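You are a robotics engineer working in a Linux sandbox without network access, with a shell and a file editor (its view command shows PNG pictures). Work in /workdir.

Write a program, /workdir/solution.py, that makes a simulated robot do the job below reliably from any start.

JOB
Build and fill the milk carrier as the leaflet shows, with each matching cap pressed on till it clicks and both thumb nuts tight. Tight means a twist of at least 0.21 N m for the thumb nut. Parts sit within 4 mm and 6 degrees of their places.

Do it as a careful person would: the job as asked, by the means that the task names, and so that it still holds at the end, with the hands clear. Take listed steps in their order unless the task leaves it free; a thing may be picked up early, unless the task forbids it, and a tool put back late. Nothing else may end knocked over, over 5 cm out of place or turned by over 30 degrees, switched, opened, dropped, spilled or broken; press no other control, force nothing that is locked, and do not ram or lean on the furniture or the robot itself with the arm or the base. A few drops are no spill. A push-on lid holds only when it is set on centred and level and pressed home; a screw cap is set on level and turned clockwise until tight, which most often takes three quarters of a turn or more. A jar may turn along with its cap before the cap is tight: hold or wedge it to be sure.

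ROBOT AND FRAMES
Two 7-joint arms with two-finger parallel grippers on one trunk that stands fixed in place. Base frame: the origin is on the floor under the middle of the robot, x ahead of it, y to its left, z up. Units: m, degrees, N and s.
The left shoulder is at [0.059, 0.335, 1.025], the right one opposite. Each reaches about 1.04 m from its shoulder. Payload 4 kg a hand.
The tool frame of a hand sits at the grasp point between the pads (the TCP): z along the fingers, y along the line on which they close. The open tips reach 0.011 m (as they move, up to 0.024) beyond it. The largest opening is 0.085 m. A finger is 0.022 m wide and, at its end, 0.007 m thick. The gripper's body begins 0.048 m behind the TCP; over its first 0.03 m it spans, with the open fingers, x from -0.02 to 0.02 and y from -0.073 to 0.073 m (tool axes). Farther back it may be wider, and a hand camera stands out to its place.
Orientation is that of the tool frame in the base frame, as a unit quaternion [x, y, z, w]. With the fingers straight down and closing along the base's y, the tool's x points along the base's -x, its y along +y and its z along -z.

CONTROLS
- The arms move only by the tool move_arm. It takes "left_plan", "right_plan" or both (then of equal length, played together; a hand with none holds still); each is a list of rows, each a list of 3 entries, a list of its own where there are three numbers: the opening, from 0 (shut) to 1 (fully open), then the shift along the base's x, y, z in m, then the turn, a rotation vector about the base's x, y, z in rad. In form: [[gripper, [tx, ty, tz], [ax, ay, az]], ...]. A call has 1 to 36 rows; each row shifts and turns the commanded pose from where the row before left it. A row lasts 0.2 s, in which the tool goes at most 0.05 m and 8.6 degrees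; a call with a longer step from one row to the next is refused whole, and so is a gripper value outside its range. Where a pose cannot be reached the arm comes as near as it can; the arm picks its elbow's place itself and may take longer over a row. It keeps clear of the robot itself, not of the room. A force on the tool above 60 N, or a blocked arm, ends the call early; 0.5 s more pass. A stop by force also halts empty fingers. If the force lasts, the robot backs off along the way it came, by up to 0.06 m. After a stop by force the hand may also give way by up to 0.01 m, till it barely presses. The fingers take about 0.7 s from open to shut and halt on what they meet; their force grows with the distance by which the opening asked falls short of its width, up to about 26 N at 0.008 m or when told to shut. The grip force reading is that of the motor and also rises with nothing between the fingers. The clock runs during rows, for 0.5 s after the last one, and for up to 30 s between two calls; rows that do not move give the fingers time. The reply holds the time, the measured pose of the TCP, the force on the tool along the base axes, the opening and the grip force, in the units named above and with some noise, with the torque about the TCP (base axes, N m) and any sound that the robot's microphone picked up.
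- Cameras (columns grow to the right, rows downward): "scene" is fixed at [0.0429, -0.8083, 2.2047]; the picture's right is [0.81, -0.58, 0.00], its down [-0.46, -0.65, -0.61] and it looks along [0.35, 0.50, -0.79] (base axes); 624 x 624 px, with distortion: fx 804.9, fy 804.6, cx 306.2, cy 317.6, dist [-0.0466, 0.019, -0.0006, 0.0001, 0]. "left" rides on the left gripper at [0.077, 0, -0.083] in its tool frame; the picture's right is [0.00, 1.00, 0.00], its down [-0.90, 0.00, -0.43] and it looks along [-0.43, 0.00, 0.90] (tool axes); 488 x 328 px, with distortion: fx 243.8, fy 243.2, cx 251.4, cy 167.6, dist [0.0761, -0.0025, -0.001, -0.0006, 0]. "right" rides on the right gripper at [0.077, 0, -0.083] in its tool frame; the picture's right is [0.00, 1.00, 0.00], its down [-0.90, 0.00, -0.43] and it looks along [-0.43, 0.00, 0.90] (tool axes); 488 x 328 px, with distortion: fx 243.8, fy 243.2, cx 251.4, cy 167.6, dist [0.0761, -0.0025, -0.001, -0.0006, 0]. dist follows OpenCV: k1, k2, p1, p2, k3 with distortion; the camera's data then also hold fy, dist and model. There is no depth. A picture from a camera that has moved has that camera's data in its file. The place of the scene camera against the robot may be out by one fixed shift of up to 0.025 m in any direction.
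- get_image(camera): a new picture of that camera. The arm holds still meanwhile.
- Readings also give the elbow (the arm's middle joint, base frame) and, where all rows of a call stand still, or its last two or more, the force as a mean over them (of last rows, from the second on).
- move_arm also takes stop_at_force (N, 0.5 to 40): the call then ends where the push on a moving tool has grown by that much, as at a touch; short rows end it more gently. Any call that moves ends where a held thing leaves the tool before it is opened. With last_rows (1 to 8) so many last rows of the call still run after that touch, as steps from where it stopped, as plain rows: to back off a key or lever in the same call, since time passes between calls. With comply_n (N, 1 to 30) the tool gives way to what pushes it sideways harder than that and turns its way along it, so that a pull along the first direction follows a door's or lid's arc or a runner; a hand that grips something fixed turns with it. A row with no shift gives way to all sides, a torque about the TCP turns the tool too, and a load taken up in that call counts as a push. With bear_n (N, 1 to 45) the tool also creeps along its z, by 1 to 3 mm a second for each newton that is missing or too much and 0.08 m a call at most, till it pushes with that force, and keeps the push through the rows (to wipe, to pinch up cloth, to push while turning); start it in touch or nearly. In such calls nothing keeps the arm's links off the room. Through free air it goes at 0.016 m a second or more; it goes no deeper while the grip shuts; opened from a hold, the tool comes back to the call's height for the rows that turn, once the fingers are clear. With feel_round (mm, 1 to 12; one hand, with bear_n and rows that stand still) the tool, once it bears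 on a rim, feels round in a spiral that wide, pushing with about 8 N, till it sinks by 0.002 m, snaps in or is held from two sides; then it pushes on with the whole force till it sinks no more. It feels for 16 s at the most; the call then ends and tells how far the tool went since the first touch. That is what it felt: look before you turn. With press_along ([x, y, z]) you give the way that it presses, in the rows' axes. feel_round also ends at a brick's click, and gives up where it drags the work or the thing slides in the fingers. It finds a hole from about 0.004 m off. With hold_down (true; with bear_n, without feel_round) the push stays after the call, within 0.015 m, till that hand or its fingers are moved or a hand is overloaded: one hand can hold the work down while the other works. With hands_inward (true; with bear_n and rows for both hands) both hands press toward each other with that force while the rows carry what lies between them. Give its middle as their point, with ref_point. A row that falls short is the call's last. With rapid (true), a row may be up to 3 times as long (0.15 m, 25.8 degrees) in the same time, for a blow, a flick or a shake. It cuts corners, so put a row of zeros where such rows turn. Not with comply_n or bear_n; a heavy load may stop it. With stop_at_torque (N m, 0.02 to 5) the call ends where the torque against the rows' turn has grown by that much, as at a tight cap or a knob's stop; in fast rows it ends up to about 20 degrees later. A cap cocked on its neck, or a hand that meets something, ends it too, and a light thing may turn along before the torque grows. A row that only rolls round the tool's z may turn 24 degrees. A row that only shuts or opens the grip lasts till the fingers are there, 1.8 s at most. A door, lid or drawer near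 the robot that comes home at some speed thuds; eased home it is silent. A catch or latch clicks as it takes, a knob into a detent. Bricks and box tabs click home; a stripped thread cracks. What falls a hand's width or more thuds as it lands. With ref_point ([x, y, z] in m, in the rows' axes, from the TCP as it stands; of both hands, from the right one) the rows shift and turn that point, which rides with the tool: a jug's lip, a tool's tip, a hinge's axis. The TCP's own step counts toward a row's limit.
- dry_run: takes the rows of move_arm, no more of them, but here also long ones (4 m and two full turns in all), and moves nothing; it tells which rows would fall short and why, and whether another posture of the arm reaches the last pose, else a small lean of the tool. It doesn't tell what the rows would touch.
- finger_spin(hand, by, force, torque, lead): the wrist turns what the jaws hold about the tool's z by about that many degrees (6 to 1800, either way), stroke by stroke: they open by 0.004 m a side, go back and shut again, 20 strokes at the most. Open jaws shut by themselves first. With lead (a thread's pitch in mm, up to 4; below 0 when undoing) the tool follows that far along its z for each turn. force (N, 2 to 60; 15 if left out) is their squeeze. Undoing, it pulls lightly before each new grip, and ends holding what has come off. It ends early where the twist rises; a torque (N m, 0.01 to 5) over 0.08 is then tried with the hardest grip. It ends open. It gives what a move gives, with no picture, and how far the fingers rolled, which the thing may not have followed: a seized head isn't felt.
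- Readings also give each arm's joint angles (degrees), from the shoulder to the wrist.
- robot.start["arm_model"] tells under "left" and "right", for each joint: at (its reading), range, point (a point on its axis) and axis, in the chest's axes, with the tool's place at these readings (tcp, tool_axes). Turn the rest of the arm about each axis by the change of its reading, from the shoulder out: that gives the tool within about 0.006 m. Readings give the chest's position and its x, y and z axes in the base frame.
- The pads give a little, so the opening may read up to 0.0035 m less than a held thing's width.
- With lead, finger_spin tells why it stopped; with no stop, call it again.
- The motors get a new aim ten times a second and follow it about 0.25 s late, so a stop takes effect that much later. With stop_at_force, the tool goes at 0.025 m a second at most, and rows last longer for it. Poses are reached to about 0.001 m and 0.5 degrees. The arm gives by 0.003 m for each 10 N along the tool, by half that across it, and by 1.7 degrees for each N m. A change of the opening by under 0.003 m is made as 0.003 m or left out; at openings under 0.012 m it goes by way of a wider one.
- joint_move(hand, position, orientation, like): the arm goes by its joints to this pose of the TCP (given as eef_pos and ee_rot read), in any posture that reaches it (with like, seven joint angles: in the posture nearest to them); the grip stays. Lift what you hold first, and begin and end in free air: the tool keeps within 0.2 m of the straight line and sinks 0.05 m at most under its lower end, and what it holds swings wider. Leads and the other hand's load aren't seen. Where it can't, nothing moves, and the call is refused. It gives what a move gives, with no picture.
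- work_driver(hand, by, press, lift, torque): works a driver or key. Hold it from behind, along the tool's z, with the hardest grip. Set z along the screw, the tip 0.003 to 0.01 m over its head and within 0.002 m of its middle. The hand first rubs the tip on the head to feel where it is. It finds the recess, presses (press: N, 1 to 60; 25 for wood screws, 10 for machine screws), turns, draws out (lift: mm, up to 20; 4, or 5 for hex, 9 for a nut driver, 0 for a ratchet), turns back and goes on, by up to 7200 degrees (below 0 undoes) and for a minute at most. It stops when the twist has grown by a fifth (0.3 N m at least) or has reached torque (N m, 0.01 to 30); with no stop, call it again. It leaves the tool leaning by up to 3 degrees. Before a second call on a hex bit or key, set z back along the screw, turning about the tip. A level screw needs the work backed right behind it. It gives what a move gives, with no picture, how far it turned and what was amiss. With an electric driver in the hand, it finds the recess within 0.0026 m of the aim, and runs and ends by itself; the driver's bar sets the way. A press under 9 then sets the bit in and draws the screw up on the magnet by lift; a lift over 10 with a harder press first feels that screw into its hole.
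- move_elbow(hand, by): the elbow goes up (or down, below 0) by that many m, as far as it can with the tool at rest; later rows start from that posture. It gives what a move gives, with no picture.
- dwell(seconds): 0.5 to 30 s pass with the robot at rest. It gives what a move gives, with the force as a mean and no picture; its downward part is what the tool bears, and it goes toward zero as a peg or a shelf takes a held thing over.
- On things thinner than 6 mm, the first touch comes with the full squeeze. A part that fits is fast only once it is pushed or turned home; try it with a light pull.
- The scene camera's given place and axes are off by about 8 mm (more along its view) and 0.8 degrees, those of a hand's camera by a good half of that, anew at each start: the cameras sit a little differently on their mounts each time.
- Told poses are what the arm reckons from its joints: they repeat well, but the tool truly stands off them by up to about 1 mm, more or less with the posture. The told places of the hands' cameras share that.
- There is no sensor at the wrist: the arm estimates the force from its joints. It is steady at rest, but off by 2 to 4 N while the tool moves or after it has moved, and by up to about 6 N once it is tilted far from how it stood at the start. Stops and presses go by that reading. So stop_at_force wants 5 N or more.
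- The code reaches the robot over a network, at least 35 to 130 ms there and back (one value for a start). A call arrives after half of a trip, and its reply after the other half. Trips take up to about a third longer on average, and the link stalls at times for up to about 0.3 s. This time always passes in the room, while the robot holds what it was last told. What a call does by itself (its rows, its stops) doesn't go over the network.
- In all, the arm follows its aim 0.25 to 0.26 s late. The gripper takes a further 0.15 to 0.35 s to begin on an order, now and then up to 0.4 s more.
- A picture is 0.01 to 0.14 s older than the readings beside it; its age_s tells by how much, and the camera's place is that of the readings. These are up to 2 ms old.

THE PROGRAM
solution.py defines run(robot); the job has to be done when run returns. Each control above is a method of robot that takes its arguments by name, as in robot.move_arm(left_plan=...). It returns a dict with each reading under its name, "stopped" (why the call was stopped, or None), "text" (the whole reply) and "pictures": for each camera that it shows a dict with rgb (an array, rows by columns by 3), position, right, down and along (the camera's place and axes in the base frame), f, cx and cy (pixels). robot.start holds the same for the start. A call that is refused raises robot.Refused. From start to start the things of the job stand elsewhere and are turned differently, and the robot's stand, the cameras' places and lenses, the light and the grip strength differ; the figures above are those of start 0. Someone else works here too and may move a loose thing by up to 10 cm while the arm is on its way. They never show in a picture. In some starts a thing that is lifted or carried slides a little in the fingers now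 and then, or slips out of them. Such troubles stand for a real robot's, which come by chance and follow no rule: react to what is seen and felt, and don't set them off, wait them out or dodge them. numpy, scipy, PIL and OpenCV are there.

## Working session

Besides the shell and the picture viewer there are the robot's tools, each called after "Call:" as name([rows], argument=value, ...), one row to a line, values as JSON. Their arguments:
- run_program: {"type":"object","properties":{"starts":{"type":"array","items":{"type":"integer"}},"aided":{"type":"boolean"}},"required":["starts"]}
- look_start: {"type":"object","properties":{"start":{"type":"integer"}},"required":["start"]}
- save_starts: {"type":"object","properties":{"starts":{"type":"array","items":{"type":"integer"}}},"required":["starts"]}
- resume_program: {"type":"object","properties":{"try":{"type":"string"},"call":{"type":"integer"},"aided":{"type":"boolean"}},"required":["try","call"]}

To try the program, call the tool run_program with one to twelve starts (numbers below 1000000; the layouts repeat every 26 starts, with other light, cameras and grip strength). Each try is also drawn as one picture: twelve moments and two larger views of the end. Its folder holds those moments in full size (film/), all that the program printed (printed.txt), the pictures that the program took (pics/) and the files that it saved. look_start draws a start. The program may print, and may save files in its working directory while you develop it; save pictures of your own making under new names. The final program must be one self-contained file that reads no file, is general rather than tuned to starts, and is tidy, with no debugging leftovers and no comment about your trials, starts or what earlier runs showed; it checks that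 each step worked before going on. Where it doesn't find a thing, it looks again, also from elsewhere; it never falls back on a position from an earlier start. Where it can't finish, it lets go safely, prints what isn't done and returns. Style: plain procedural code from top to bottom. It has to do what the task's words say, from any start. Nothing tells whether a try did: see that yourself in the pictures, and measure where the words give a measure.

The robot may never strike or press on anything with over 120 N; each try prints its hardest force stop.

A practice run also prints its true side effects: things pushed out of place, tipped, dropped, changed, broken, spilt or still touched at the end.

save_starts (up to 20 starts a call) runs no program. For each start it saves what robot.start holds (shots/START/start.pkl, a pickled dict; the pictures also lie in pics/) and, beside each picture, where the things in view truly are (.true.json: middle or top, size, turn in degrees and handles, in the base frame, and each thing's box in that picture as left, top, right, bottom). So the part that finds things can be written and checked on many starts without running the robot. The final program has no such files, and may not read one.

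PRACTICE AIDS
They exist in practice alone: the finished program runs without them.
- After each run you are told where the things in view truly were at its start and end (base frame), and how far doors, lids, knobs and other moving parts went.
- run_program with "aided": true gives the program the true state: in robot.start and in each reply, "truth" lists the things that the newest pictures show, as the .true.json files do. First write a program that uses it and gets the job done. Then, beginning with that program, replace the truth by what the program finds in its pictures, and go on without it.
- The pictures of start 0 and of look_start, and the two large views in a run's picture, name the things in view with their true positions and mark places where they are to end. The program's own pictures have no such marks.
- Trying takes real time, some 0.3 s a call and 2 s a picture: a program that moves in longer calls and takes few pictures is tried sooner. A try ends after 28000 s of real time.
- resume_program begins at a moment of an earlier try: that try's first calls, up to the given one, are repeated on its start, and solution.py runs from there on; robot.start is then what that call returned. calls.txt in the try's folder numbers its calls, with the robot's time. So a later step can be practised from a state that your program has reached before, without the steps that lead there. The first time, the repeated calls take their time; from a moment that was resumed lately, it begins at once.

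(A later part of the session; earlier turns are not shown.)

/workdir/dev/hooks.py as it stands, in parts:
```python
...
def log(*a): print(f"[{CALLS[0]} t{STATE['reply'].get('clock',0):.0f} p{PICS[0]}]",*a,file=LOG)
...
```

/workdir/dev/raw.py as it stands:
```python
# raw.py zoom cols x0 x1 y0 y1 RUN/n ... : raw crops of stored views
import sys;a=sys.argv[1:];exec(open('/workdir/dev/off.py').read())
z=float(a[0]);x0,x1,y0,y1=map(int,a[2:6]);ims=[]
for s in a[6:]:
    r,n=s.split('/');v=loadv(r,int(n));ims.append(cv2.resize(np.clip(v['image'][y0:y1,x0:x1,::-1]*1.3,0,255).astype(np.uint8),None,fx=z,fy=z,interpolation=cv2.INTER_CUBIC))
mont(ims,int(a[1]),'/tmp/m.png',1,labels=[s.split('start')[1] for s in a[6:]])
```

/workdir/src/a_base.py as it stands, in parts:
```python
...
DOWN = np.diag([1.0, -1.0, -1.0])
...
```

View /tmp/m.png

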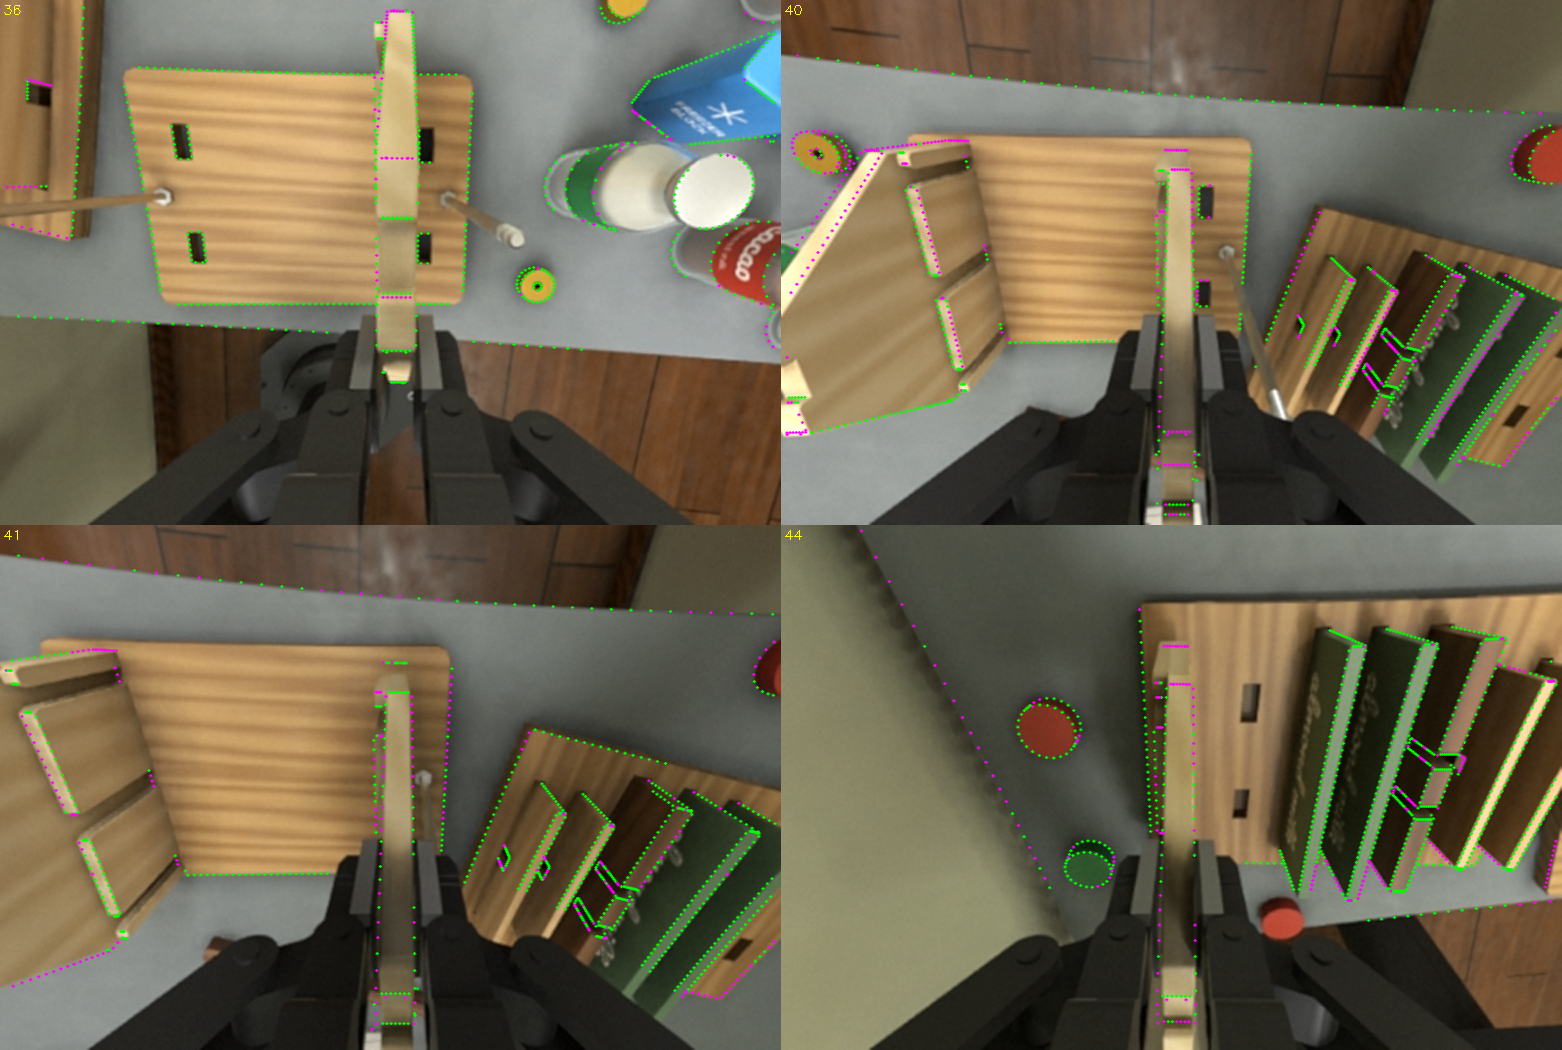

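```bash
cd /workdir && cat src/c_vision.py
```

```text
# ---------------------------------------------------------------- seeing

def make_view(camera, picture):
    view = {"camera": camera, "image": picture["rgb"].astype(np.float32), "told": np.eye(4), "hand": NOTHING,
            "lens": (picture["f"], picture["fy"], picture["cx"], picture["cy"], *picture["dist"])}
    view["told"][:3] = np.column_stack([picture[key] for key in ("right", "down", "along", "position")])
    if camera in SIDES:
        view["tool"] = tool(camera)
        view["tool"][:3, :3] = view["told"][:3, :3] @ CAMERA_AXES.T
        view["told"][:3, 3] = placed(view["tool"], CAMERA_AT)
        view["hand"] = view["tool"] @ hand_boxes(float(np.clip(reading(camera, "opening"), 0, WIDEST)))[6:]
    return view


def snap(camera):
    view = make_view(camera, STATE["robot"].get_image(camera=camera)["pictures"][camera])
    if camera in SIDES and HANDS[camera]["holds"]:
        THINGS[HANDS[camera]["holds"]]["at"] = view["tool"] @ HANDS[camera]["grip"]
    return view


def moved(where, twist):
    """The frame shifted and turned in its own axes."""
    step = np.eye(4)
    step[:3, :3], step[:3, 3] = cv2.Rodrigues(np.array(twist[3:], float))[0], twist[:3]
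    return where @ step


def eye_of(view):
    return moved(view["told"], HANDS[view["camera"]]["mount"]) if view["camera"] in SIDES else view["told"]


def project(view, points, eye=None):
    """The pixels of points, and whether they lie in the picture."""
    eye = eye_of(view) if eye is None else eye
    local = (points - eye[:3, 3]) @ eye[:3, :3]
    fx, fy, cx, cy, k1, k2, p1, p2, k3 = view["lens"]
    x, y = local[..., 0] / np.maximum(local[..., 2], 0.005), local[..., 1] / np.maximum(local[..., 2], 0.005)
    r = np.minimum(x * x + y * y, 3.0)
    scale = 1 + r * (k1 + r * (k2 + r * k3))
    u = fx * (x * scale + 2 * p1 * x * y + p2 * (r + 2 * x * x)) + cx
    v = fy * (y * scale + 2 * p2 * x * y + p1 * (r + 2 * y * y)) + cy
    (rows, columns), rim = view["image"].shape[:2], view.get("rim", 3)
    return np.stack([u, v], -1), (local[..., 2] > 0.02) & (u > rim) & (u < columns - 1 - rim) & (v > rim) & (v < rows - 1 - rim)


def tints(view):
    logs = np.log(cv2.GaussianBlur(view["image"], (0, 0), 0.8) + 4)
    return np.dstack([logs[..., 0] - logs[..., 1], logs[..., 1] - logs[..., 2], logs[..., 1]])


def table_grey(views):
    """The most common nearly neutral tint of middling brightness."""
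    samples = np.vstack([tints(view)[::3, ::3].reshape(-1, 3) for view in views])
    samples = samples[(np.abs(samples - [0.02, 0.06, 4.65]) < [0.16, 0.16, 0.55]).all(1)]
    grey = np.median(samples, axis=0)
    for width in (0.08, 0.05, 0.04):
        grey = np.median(samples[(np.abs(samples - grey)[:, :2] < width).all(1)], axis=0)
    return grey


def colour_map(view):
    """For each pixel, one bit for each colour that it may have."""
    if "colours" not in view:
        tint = tints(view) - STATE.get(view["camera"] + " grey", table_grey([view]))
        view["colours"] = sum(2 ** bit * (cv2.inRange(tint, np.array(span[::2], float), np.array(span[1::2], float)) > 0)
                              for bit, span in enumerate(COLOURS.values()))
    return view["colours"]


def cover_map(view, names):
    """For each pixel, the height of the tallest known thing or finger that it shows."""
    cover = np.zeros(view["image"].shape[:2], np.float32)
    boxes = np.concatenate([boxes_of(names), view["hand"]])
    corners = (boxes[:, None, :3] @ np.array(list(itertools.product((-1, 1), (-1, 1), (-1, 1), (1,))))[..., None])[..., 0]
    pixels, tops = np.clip(project(view, corners)[0], -2000, 2000), corners[..., 2].max(1)
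    for i in np.argsort(tops):
        cv2.fillConvexPoly(cover, cv2.convexHull(pixels[i].round().astype(np.int32)), float(tops[i]))
    return cv2.dilate(cover, np.ones((5, 5), np.uint8))


def movables(but=()):
    return [name for name in THINGS if name not in ("table", "leaflet", *but)]


def probe(views, covers, samples, spots, is_round):
    """For a thing at each of the spots (x, y, z, yaw): in how many views each sample has its colour, and in how many it shows."""
    wanted = samples[:, 3].round().astype(int)
    hits, shown = np.zeros((2, len(spots), len(samples)))
    for view, cover in zip(views, covers):
        away = view["told"][:2, 3] - spots[:, :2]
        turn = np.exp(1j * (np.arctan2(away[:, 1:], away[:, :1]) if is_round else spots[:, 3:])) * (samples[:, 0] + 1j * samples[:, 1])
        points = spots[:, None, :3] + np.stack([turn.real, turn.imag, 0 * turn.real + samples[:, 2]], -1)
        pixels, inside = project(view, points)
        u, v = np.where(inside[..., None], pixels + 0.5, 0).astype(int).transpose(2, 0, 1)
        inside &= cover[v, u] < points[..., 2] + 0.001
        hits += inside & ((colour_map(view)[v, u] & np.abs(wanted) > 0) == (wanted > 0))
        shown += inside
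    return hits, shown


def candidates(of_kind, views, middle, radius, step=0.005, yaws=None):
    """Frames within the radius at which the colours fit this kind of thing, best first, with their scores."""
    model, covers = KINDS[of_kind], [cover_map(view, movables()) for view in views]
    samples, is_round = model["probes"], not model["symmetry"]
    if yaws is None:
        yaws = np.arange(0, model["symmetry"] or 0.1, min(1.5 * step / model["radius"], 20 * DEG))
    grid = np.mgrid[-radius:radius:step, -radius:radius:step].reshape(2, -1).T
    grid = grid[np.linalg.norm(grid, axis=1) < radius] + middle[:2]
    grid = np.column_stack([grid, np.full(len(grid), model["height"]), np.full(len(grid), yaws[len(yaws) // 2])])
    hits, shown = probe(views, covers, samples[:1], grid, is_round)
    grid = grid[(hits[:, 0] > 0.3 * shown[:, 0]) | (of_kind == "table")]
    spots, scores = [], []
    for yaw in yaws:
        spots.append(np.column_stack([grid[:, :3], np.full(len(grid), yaw)]))
        hits, shown = probe(views, covers, samples, spots[-1], is_round)
        scores.append(((hits + 0.1) / (shown + 0.2)) @ samples[:, 4])
    spots, scores = np.vstack(spots), np.concatenate(scores)
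    while len(spots) and scores.max() > 0.55:
        best = np.argmax(scores)
        yield frame(*spots[best]), scores[best]
        keep = np.linalg.norm((spots - spots[best])[:, :2], axis=1) > 0.025
        spots, scores = spots[keep], scores[keep]


def trace(view, name, span):
    """The points on a thing's edges that the view shows, their pixels and normals, and the contrast along each normal."""
    edges, where, eye = model_of(name)["edges"], THINGS[name]["at"], eye_of(view)
    points = placed(where, edges[:, :3])
    along, first, second = (edges[:, 3:12].reshape(-1, 3, 3) @ where[:3, :3].T).transpose(1, 0, 2)
    sight = eye[:3, 3] - points
    distance = np.linalg.norm(sight, axis=1)
    widths = np.column_stack([(first * sight).sum(1), (second * sight).sum(1)]) * edges[:, 12:] * view["lens"][0] / distance[:, None] ** 2
    outline = widths[:, 0] * widths[:, 1] < 0
    crease = (widths.min(1) > 2) & ((first * second).sum(1) < 0.87)
    pixels, inside = project(view, points)
    tangent = project(view, points + 0.001 * along)[0] - pixels
    keep = np.flatnonzero(inside & (outline | crease) & (np.linalg.norm(tangent, axis=1) > 0.3e-3 * view["lens"][0] / distance))
    if len(keep):
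        keep = keep[~hidden(eye[:3, 3], points[keep], np.concatenate([boxes_of(movables([name])), view["hand"]]))]
    if len(keep):
        keep = keep[~hidden(eye[:3, 3], points[keep], boxes_of([name]), 0.006)]
    if not len(keep):
        return None
    pixels, tangent = pixels[keep], unit(tangent[keep])
    normal = tangent[:, ::-1] * [-1, 1]
    half = int(4 * (np.clip(1.5 * span * view["lens"][0] / distance[keep].min(), 0, 45) + 4))
    line = pixels[:, None] + normal[:, None] * (np.arange(-half - 3, half + 4) / 4)[:, None]
    profile = sum(cv2.remap(view["image"], *(line + k * tangent[:, None]).astype(np.float32).transpose(2, 0, 1), cv2.INTER_CUBIC,
                            borderMode=cv2.BORDER_REPLICATE) for k in (-1, 0, 1)) / 3
    contrast = np.linalg.norm(profile[:, 6:] - profile[:, :-6], axis=2)
    level = cv2.blur(profile.mean(2), (25, 1))[:, 3:-3]
    return {"view": view, "points": edges[keep, :3], "pixels": pixels, "normal": normal, "contrast": contrast / (level + 30)}


def trace_all(views, name, span):
    """The traces of a thing and of the boards that it carries, with their points in its own frame."""
    traces = []
    for view, part in itertools.product(views, members(name)):
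        seen = trace(view, part, span) if part == name or THINGS[part]["kind"] not in LOOSE else None
        if seen:
            traces.append(dict(seen, points=placed(np.linalg.inv(THINGS[name]["at"]) @ THINGS[part]["at"], seen["points"])))
    return traces


def shifts(seen, where, eye=None):
    """How far along their normals the traced points lie, in pixels, with the thing at another frame."""
    return ((project(seen["view"], placed(where, seen["points"]), eye)[0] - seen["pixels"]) * seen["normal"]).sum(1)


def peaks(seen, near, width):
    """The place of the best edge within `width` pixels of `near` on each normal, and its weight."""
    contrast = seen["contrast"]
    half, rows = contrast.shape[1] // 2, np.arange(len(contrast))
    away = (np.arange(-half + 1, half) / 4 - near[:, None]) / width
    top = (contrast[:, 1:-1] >= contrast[:, 2:]) & (contrast[:, 1:-1] > contrast[:, :-2]) & (np.abs(away) < 1)
    merit = top * contrast[:, 1:-1] * (1 - 0.7 * away ** 2)
    index = np.argmax(merit, axis=1) + 1
    before, peak, after = contrast[rows, index - 1], contrast[rows, index], contrast[rows, index + 1]
    place = (index - half + 0.5 * (before - after) / np.minimum(before - 2 * peak + after, -1e-9)) / 4
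    weight = (merit.max(1) > 0) * np.clip((peak - 0.04) / 0.15, 0, 1)
    return np.where(weight > 0, place, near), weight


def edge_strength(view, pixels, normals):
    """How well pixels lie on edges that run across these normals: near 1 on clear edges and 0 off them."""
    if "tensor" not in view:
        image = cv2.GaussianBlur(cv2.resize(view["image"], None, fx=3, fy=3, interpolation=cv2.INTER_CUBIC), (0, 0), 2)
        dy, dx = np.gradient(image, 1 / 3, axis=(0, 1))
        tensor = np.dstack([(dx * dx).sum(2), 2 * (dx * dy).sum(2), (dy * dy).sum(2)])
        usual = cv2.GaussianBlur(tensor[..., 0] + tensor[..., 2], (0, 0), 8) + (0.02 * (image.mean(2) + 30)) ** 2
        view["tensor"] = tensor / (2.5 * usual[..., None])
    u, v = np.moveaxis((3 * pixels + 1.5).astype(int), -1, 0)
    return np.minimum((view["tensor"][v, u] * (normals[..., [0, 0, 1]] * normals[..., [0, 1, 1]])).sum(-1), 1.2)


def edge_match(view, frames, points, normals, weights):
    """For each frame, the weighted mean edge strength at a thing's points."""
    pixels, inside = project(view, points @ frames[:, :3, :3].transpose(0, 2, 1) + frames[:, None, :3, 3])
    return (inside * edge_strength(view, pixels * inside[..., None], normals)) @ weights / np.maximum(inside @ weights, 0.7 * weights.sum())


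def on_table(name):
    """The ways in which a thing can move on the table, each scaled to move its edges by about one unit."""
    model, axes = model_of(name), THINGS[name]["at"][:3, :3]
    ways = np.kron(np.diag([1, 1 / model["radius"]]), axes)
    return ways[[0, 1, 5] if model["symmetry"] or abs(axes[2, 2]) < 0.95 else [0, 1]]


def align(name, views, span, ways=None, stiffness=None):
    """Move a thing's model onto its edges in the views, by up to `span` in each of the ways.

    Returns the share of its edge points that lie on edges and the uncertainty of each way.
    """
    ways = on_table(name) if ways is None else ways
    stiffness = np.full(len(ways), 0.3 / span) if stiffness is None else stiffness
    start, total = THINGS[name]["at"], np.zeros(len(ways))
    for coarse in (True, False):
        traces = trace_all(views, name, span if coarse else 0.001)
        if not traces:
            return 0.0, np.full(len(ways), span)
        slopes = [np.column_stack([shifts(seen, moved(start, (total + 1e-4 * way) @ ways)) for way in np.eye(len(ways))]) / 1e-4 for seen in traces]
        slope, step = np.vstack(slopes), np.zeros(len(ways))
        if coarse:
            count = min(len(ways), 3)
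            steps = int(np.clip(span * np.percentile(np.abs(slope[:, :count]).max(1), 80), 2, 11 if count == 3 else 30))
            grid = np.array(list(itertools.product(np.linspace(-span, span, 2 * steps + 1), repeat=count)), np.float32)
            merit = np.zeros(len(grid))
            for seen, part in zip(traces, slopes):
                few = slice(None, None, 1 + len(slope) // 500)
                contrast = np.tanh(seen["contrast"][few] / 0.25)
                index = np.clip(4 * grid @ part[few, :count].T.astype(np.float32) + contrast.shape[1] / 2, 0, contrast.shape[1] - 1)
                merit += contrast[np.arange(len(contrast)), index.astype(int)].sum(1)
            step[:count] = grid[np.argmax(merit * (1 - 0.03 * (grid ** 2).sum(1) / span ** 2))]
        for width in (2.5, 2.0) if coarse else (1.5, 1.5):
            place, weight = np.hstack([peaks(seen, part @ step, width) for seen, part in zip(traces, slopes)])
            for _ in range(4):
                trust = weight / (1 + ((place - slope @ step) / (0.3 * width)) ** 2)
                normal = slope.T @ (slope * trust[:, None]) + np.diag(stiffness ** 2)
                step = np.linalg.solve(normal, slope.T @ (trust * place) - stiffness ** 2 * total)
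        total = total + step
        set_frame(name, moved(start, total @ ways))
    share = np.mean((weight > 0.3) * (np.abs(place - slope @ step) < 0.8)) * min(1, len(place) / 12)
    return share, 0.5 * np.sqrt(np.diag(np.linalg.inv(normal)))


def search(of_kind, count, views, middle, radius, span=0.006, least=1.15, **grid):
    """The frames of up to `count` new things of a kind within the radius, whose colours and edges both fit."""
    tried = []
    for where, score in itertools.islice(candidates(of_kind, views, middle, radius, **grid), 2 * count + 4):
        add_thing("trial", of_kind, where)
        share = align("trial", views, span)[0]
        tried.append((score + share, THINGS.pop("trial")["at"]))
    taken, found = boxes_of(movables() if of_kind in LOOSE else []), []
    for merit, where in sorted(tried, key=lambda trial: -trial[0]):
        boxes = where @ KINDS[of_kind]["boxes"]
        if merit > least and len(found) < count and gaps(boxes[None], taken)[0] > -0.006:
            found.append(where)
            taken = np.concatenate([taken, boxes])
    return found


def search_edges(name, views, radius, turn):
    """Look for a known thing around its last place by its edges alone. Returns whether it was found."""
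    start, tried = THINGS[name]["at"], []
    grid = np.mgrid[-radius:radius:0.002, -radius:radius:0.002].reshape(2, -1).T
    grid = np.array([frame(x, y) for x, y in grid if np.hypot(x, y) < radius])
    traces = trace_all(views, name, 0.001)
    few = slice(None, None, 1 + sum(len(seen["points"]) for seen in traces) // 240)
    weights = [np.ones(len(seen["points"][few])) for seen in traces]
    for yaw in np.arange(-turn, turn, 0.003 / model_of(name)["radius"]):
        frames = grid @ start @ frame(yaw=yaw)
        merit = sum(edge_match(seen["view"], frames, seen["points"][few], seen["normal"][few], weight) * weight.sum() for seen, weight in zip(traces, weights))
        tried.append((np.max(merit), frames[np.argmax(merit)]))
    best, most = start, 0.5
    for _, where in sorted(tried, key=lambda trial: -trial[0])[:8]:
        set_frame(name, where)
        share = align(name, views, 0.003)[0]
        if share > most:
            best, most = THINGS[name]["at"], share
    set_frame(name, best)
    return best is not start


def paint_of(name, views):
    """Whether a bottle's label or a cap is red or green; None if the views don't show it."""
    spot = np.array([[*THINGS[name]["at"][:3, 3], 0]])
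    samples = model_of(name)["probes"]
    samples = samples[samples[:, 3] == PAINT]
    covers = [cover_map(view, movables([name])) for view in views]
    red, green = (probe(views, covers, samples * [1, 1, 1, colours(paint) / PAINT, 1], spot, True)[0].sum() for paint in ("red", "green"))
    return "red" if red > 2 * green + 1 else "green" if green > 2 * red + 1 else None


def trace_pads(view, span):
    """The trace of the shut pads, at the depth at which they fit the view best."""
    options = []
    for depth in (0, -span / 2.5, span / 2.5):
        add_thing("pads", "pads", view["tool"] @ PADS @ frame(z=depth))
        options.append((align("pads", [view], span, np.eye(6)[:2])[0], trace(view, "pads", 0.001)))
    del THINGS["pads"]
    return max(options, key=lambda option: option[0])[1]


def calibrate(views):
    """Fit the mounts of the hands' cameras to the edges of the floor and of the shut pads."""
    blends = []
    for side in SIDES:
        own = [view for view in views if view["camera"] == side]
        blends += [dict(view, image=np.mean([each["image"] for each in own], axis=0), hand=NOTHING) for view in own[:1]]
    for floor_span, pad_span in ((0.016, None), (0.002, 0.012), (0.002, 0.002), (0.001, 0.001)):
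        floor, found = THINGS["floor"]["at"], []
        for view in views:
            if align("floor", [view], floor_span)[0] > 0.4:
                found.append((None, trace(view, "floor", 0.001)))
            THINGS["floor"]["at"] = floor
        found += [(view["tool"] @ PADS, trace_pads(view, pad_span)) for view in blends if pad_span]
        found = [(where, seen, *peaks(seen, np.zeros(len(seen["points"])), 1.5)) for where, seen in found if seen]

        def misfit(values):
            at, mount = moved(floor, values[12:] @ on_table("floor")), dict(zip(SIDES, values[:12].reshape(2, 6)))
            errors = [(shifts(seen, at if where is None else where, moved(seen["view"]["told"], mount[seen["view"]["camera"]])) - place) * weight
                      for where, seen, place, weight in found]
            return np.concatenate(errors + [values * ([100, 100, 100, 50, 50, 50] * 2 + [10] * 3)])

        values = np.concatenate([HANDS[side]["mount"] for side in SIDES] + [np.zeros(3)])
        values = least_squares(misfit, values, loss="soft_l1", f_scale=0.3, x_scale=1e-3, max_nfev=25).x
        THINGS["floor"]["at"] = moved(floor, values[12:] @ on_table("floor"))
        for side, mount in zip(SIDES, values[:12].reshape(2, 6)):
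            HANDS[side]["mount"] = mount
```

```bash
cd /workdir && cat > /tmp/slid.py <<'EOF'
import glob,re,collections
tot=collections.Counter()
for f in sorted(glob.glob('/workdir/runs/0[23]*/log.txt')):
    run=f.split('/')[-2]
    if int(run[:3])<26: continue
    cur=None;out=[]
    for l in open(f):
        if l.startswith('   '): continue
        m=re.match(r'\[(\d+) t\d+ p(\d+)\] (.*)',l)
        if not m: continue
        s=m[3]
        if s.startswith('TAKE'):
            cur={'name':' '.join(s.split(' grip')[0].split()[1:-2]),'call':m[1],'ev':[],'slid':False};out.append(cur)
        elif cur and s.startswith('SLID'):
            cur['ev'].append('p'+m[2]+' S'+s[s.index('['):].replace(' ','').replace('-0.0','0').replace('0.0','0'));cur['slid']=True
        elif cur and s.startswith('part'):
            cur['ev'].append(re.findall(r'\[(.*?)\]',s)[0].split(', ')[2])
        elif cur and s.startswith(('DROPPED','WITHDRAW','PUT DOWN')): cur['ev'].append(s[:4])
    for c in out:
        tot[c['name'].rstrip(' 1234')]+=1
        z=[float(e) for e in c['ev'] if re.fullmatch(r'-?[\d.]+',e)]
        k=c['name'].rstrip(' 1234')
        odd=z and k not in('cap','nut') and abs(z[-1])>1.6
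        if c['slid'] or odd or 'WITH' in c['ev']: print(run[:3],run[9:],c['call'],c['name'],' '.join(c['ev'][:7]),'...' if len(c['ev'])>9 else '',' '.join(c['ev'][7:][-2:]))
print(tot)
EOF
python3 /tmp/slid.py
```

```text
030 78 60 nut 2 PUT  p23 S[603.9,25.1,756.0]rot[0,0,3.7]  
030 78 403 cap 3 p97 S[0.8,0,1.6]rot[0,-3.8,0] 3.2 -12.7  
031 8 148 short divider 2 45.2 14.2 14.0  
031 8 247 bottle 2 p62 S[0,0.3,-6.0]rot[0.1,0,0] 1.5 1.6  
031 8 364 cap 1 p87 S[-0.5,0,6.0]rot[0,0,0] 2.4 -2.9  
031 81 91 nut 2 PUT  p27 S[603.7,-69.2,756.0]rot[0,0,3.9]  
031 81 181 long divider 3.2 3.0  
031 81 204 side board 1 23.8 23.6  
031 82 68 nut 2 PUT  p23 S[604.1,-38.0,756.0]rot[0,0,3.9]  
031 82 139 end board 1 p36 S[11.3,0,2.1]rot[0,-4.2,0] 16.1 12.3 -0.6 -0.6  
031 82 178 long divider 9.3 9.3  
031 82 275 side board 1 -1.0 -4.1  
032 0 65 nut 2 PUT  p23 S[604.5,24.2,756.0]rot[0,0,3.9]  
032 0 199 side board 1 5.1 5.1  
032 1 82 nut 1 PUT  p27 S[602.7,-0.7,756.0]rot[0,0,3.8]  
032 10 65 cap 4 PUT  p23 S[603.4,-83.1,756.0]rot[0,0,3.9]  
032 2 75 nut 2 PUT  p26 S[603.9,-65.3,756.0]rot[0,0,3.9]  
032 3 85 nut 2 PUT  p27 S[603.7,-69.0,756.0]rot[0,0,4.0]  
032 4 65 nut 2 PUT  p23 S[603.9,-38.6,756.0]rot[0,0,3.8]  
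032 5 69 cap 3 PUT  p26 S[602.8,57.8,756.0]rot[0,0,3.9]  
032 9 63 cap 3 PUT  p23 S[603.7,28.6,756.0]rot[0,0,3.9]  
033 105 81 nut 1 PUT  p27 S[602.7,-0.4,756.0]rot[0,0,3.7]  
033 105 387 bottle 4 1.9 1.9  
033 105 451 cap 3 0.7 -5.8 WITH p99 S[-0.7,0.4,8.5]rot[-1.0,-1.7,0] 2.6 -12.1  
033 106 92 nut 2 PUT  p31 S[605.1,-65.4,756.0]rot[0,0,4.2]  
033 106 444 cap 3 p101 S[0.5,-0.1,1.1]rot[-1.2,-4.6,0] 4.2 0.7  
033 106 470 cap 1 p105 S[-0.1,-0.2,1.5]rot[-3.7,1.0,0] 3.2 -6.2  
033 106 494 cap 4 p109 S[0.2,-0.1,1.0]rot[-1.0,-3.7,0] 2.7 -4.0  
033 107 84 nut 2 PUT  p27 S[602.8,-69.6,756.0]rot[0,0,4.0]  
033 107 164 end board 2 p40 S[8.1,0,8.0]rot[0,-3.8,0] 23.2 23.2 22.7 22.8 10.0 9.8 ... PUT  p44 S[22.2,0,-4.8]rot[0,-9.3,0]
033 107 428 end board 2 p48 S[6.6,0,-0.9]rot[0,-2.6,0] 0.4 0.4  
033 108 65 nut 2 PUT  p23 S[603.7,-38.2,756.0]rot[0,0,3.7]  
033 108 137 end board 1 p36 S[2.5,0,-3.7]rot[0,-1.4,0] -0.9 -4.0  
033 108 298 block 2 PUT  p70 S[0,16.9,1.8]rot[10,0,0]  
033 108 313 block 2 p74 S[0.7,0,-4.0]rot[0,-0.7,0] 1.7 1.6  
033 108 380 bottle 1 5.9 5.8  
033 108 433 cap 4 p98 S[0.3,0.1,1.6]rot[1.0,-3.7,0] 3.9 0.8  
033 109 61 cap 4 PUT  p23 S[604.2,58.0,756.0]rot[0,0,3.8]  
033 110 105 nut 1 PUT  p31 S[604.3,-27.2,756.0]rot[0,0,4.0]  
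033 110 173 end board 2 p45 S[1.3,0,3.1]rot[0,-0.2,0] 16.1 3.3 3.4  
033 110 284 short divider 2 44.6 2.7 2.8  
033 110 376 bottle 4 p84 S[-4.9,0,-3.5]rot[0,2.0,0] 1.4 1.4  
033 110 394 bottle 2 2.6 2.6  
033 110 470 cap 3 p102 S[0.3,-0.2,-2.7]rot[0,0,0] PUT  p103 S[0.1,0.1,2.0]rot[-0.7,0.7,0]  
033 110 562 cap 4 p119 S[0.5,-0.1,5.5]rot[-0.5,-1.8,0] 3.9 2.4  
033 111 103 nut 2 PUT  p31 S[604.0,-42.4,756.0]rot[0,0,4.0]  
033 111 153 end board 1 p40 S[-6.8,0,-4.3]rot[0,3.0,0] -1.0 -0.8  
033 111 442 cap 1 p94 S[0.2,0.3,0]rot[4.1,-2.4,0] 2.5 -6.3  
033 112 347 cap 3 p84 S[0.8,0,1.1]rot[0,-3.8,0] 2.6 -9.6  
033 116 114 side board 2 6.9 6.8  
033 116 221 bottle 2 1.9 1.9  
033 119 95 end board 2 p28 S[-11.3,0,-2.4]rot[0,4.8,0] 3.4 3.2  
033 119 194 short divider 2 44.6 16.7 16.7  
033 119 363 cap 3 p82 S[-0.2,-0.2,1.6]rot[-2.7,2.7,0] 4.2 0.1  
033 119 406 cap 2 p90 S[-0.7,0.2,3.0]rot[0.2,0.9,0] 1.6 0.3  
033 123 103 side board 1 7.8 7.8  
033 123 120 side board 2 20.5 20.5  
033 123 258 bottle 2 3.3 3.3  
033 123 349 cap 1 p84 S[0.3,-0.1,1.0]rot[-1.0,-3.7,0] 3.2 -5.6  
033 126 99 side board 1 4.1 4.1  
033 126 162 short divider 2 45.1 21.3 21.3  
033 126 217 bottle 3 p55 S[0.3,-0.6,-4.5]rot[-0.3,-0.2,0] 1.6 1.7  
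033 126 234 bottle 1 2.0 2.1  
033 126 281 cap 1 p68 S[0.1,0,2.5]rot[0,-2.9,0] 3.1 -7.1  
033 126 299 cap 4 p72 S[0.7,1.3,4.6]rot[3.3,-1.9,0] 4.4 -3.1  
Counter({'cap': 87, 'nut': 81, 'short divider': 75, 'bottle': 66, 'block': 53, 'end board': 52, 'side board': 43, 'long divider': 22, 'bar': 16})
```

```bash
cd /workdir && grep -h -A30 "TAKE end board" runs/033_start*/log.txt | grep "TAKE end" | cut -c1-110; python3 dev/raw.py 2.6 8 215 290 60 328 033_start107/40 033_start107/41 033_start107/44 033_start107/48 033_start110/45 033_start110/46 033_start119/28 033_start119/29 033_start108/36 033_start108/37 033_start111/40 033_start111/41 031_start82/36 031_start82/37 033_start107/36 033_start107/37
```

```text
[125 t272 p34] TAKE end board 1 left 21.9 grip [-32.8, 0.0, 157.7] rot[179.4, 0.0, 14.1] to [610.2, -89.8, 756
[149 t318 p38] TAKE end board 2 left 21.0 grip [-31.6, 0.0, 157.7] rot[179.8, 0.0, 9.4] to [601.8, 92.2, 756.0
[139 t276 p41] TAKE end board 2 left 21.4 grip [-39.1, 0.0, 157.7] rot[179.0, 0.0, 18.8] to [612.4, -155.7, 75
[164 t325 p45] TAKE end board 1 left 20.9 grip [32.7, 0.0, 157.6] rot[179.9, 0.0, 4.7] to [597.8, 26.0, 756.0]
[134 t269 p34] TAKE end board 1 left 21.3 grip [-39.1, 0.0, 157.7] rot[179.0, 0.0, 18.8] to [608.9, -160.6, 75
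[164 t319 p38] TAKE end board 2 left 20.8 grip [32.7, 0.0, 157.6] rot[179.9, 0.0, 4.7] to [596.7, 20.7, 756.0]
[428 t619 p46] TAKE end board 2 left 22.4 grip [32.7, 0.0, 157.6] rot[179.9, 0.0, 4.7] to [596.1, 21.2, 756.0]
[113 t233 p30] TAKE end board 2 left 21.9 grip [-32.8, 0.0, 157.7] rot[179.4, 0.0, 14.1] to [609.9, -130.5, 75
[137 t282 p34] TAKE end board 1 left 20.5 grip [-34.0, 0.0, 157.4] rot[180.0, 0.0, 0.0] to [601.6, 52.1, 756.0
[104 t234 p30] TAKE end board 1 left 22.0 grip [-32.8, 0.0, 157.7] rot[179.4, 0.0, 14.1] to [610.2, -33.0, 756
[125 t276 p34] TAKE end board 2 left 21.0 grip [-31.6, 0.0, 157.7] rot[179.8, 0.0, 9.4] to [598.7, 148.7, 756.
[153 t298 p38] TAKE end board 1 left 21.9 grip [-32.8, 0.0, 157.7] rot[179.4, 0.0, 14.1] to [610.9, -118.3, 75
[173 t336 p42] TAKE end board 2 left 21.0 grip [-30.3, 0.0, 157.6] rot[179.9, 0.0, 4.7] to [597.3, 63.4, 756.0
[153 t300 p38] TAKE end board 1 left 21.9 grip [-32.8, 0.0, 157.7] rot[179.4, 0.0, 14.1] to [609.7, -133.5, 75
[184 t350 p42] TAKE end board 2 left 21.0 grip [-30.3, 0.0, 157.6] rot[179.9, 0.0, 4.7] to [598.0, 48.3, 756.0
[29 t62 p12] TAKE end board 1 right 21.1 grip [-31.6, 0.0, 157.7] rot[179.8, 0.0, 9.4] to [340.8, -653.6, 756.
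[54 t107 p16] TAKE end board 2 right 20.9 grip [-32.7, -0.0, 157.6] rot[-0.0, -177.0, -0.0] to [469.4, -524.6,
[29 t62 p12] TAKE end board 1 right 22.0 grip [-32.8, 0.0, 157.7] rot[179.4, 0.0, 14.1] to [376.0, -688.8, 756
[54 t109 p16] TAKE end board 2 right 19.9 grip [-36.6, 0.0, 157.7] rot[0.0, 174.0, -0.0] to [504.7, -560.0, 75
[77 t185 p22] TAKE end board 1 left 22.0 grip [-32.8, 0.0, 157.7] rot[179.4, 0.0, 14.1] to [688.8, 376.4, 756.
[95 t226 p26] TAKE end board 2 left 21.0 grip [-31.6, 0.0, 157.7] rot[179.8, 0.0, 9.4] to [560.3, 505.4, 756.0
[45 t90 p16] TAKE end board 1 right 21.9 grip [-36.6, 0.0, 157.7] rot[179.8, 0.0, 9.4] to [335.4, -669.4, 756.
[64 t130 p20] TAKE end board 2 right 20.9 grip [-32.7, -0.0, 157.6] rot[-0.0, -177.0, -0.0] to [456.0, -533.2,
[29 t59 p12] TAKE end board 1 right 21.9 grip [-32.8, 0.0, 157.7] rot[179.4, 0.0, 14.1] to [356.5, -683.7, 756
[52 t103 p16] TAKE end board 2 right 20.8 grip [-32.7, -0.0, 157.6] rot[-0.0, -177.0, -0.0] to [497.5, -567.7,
```

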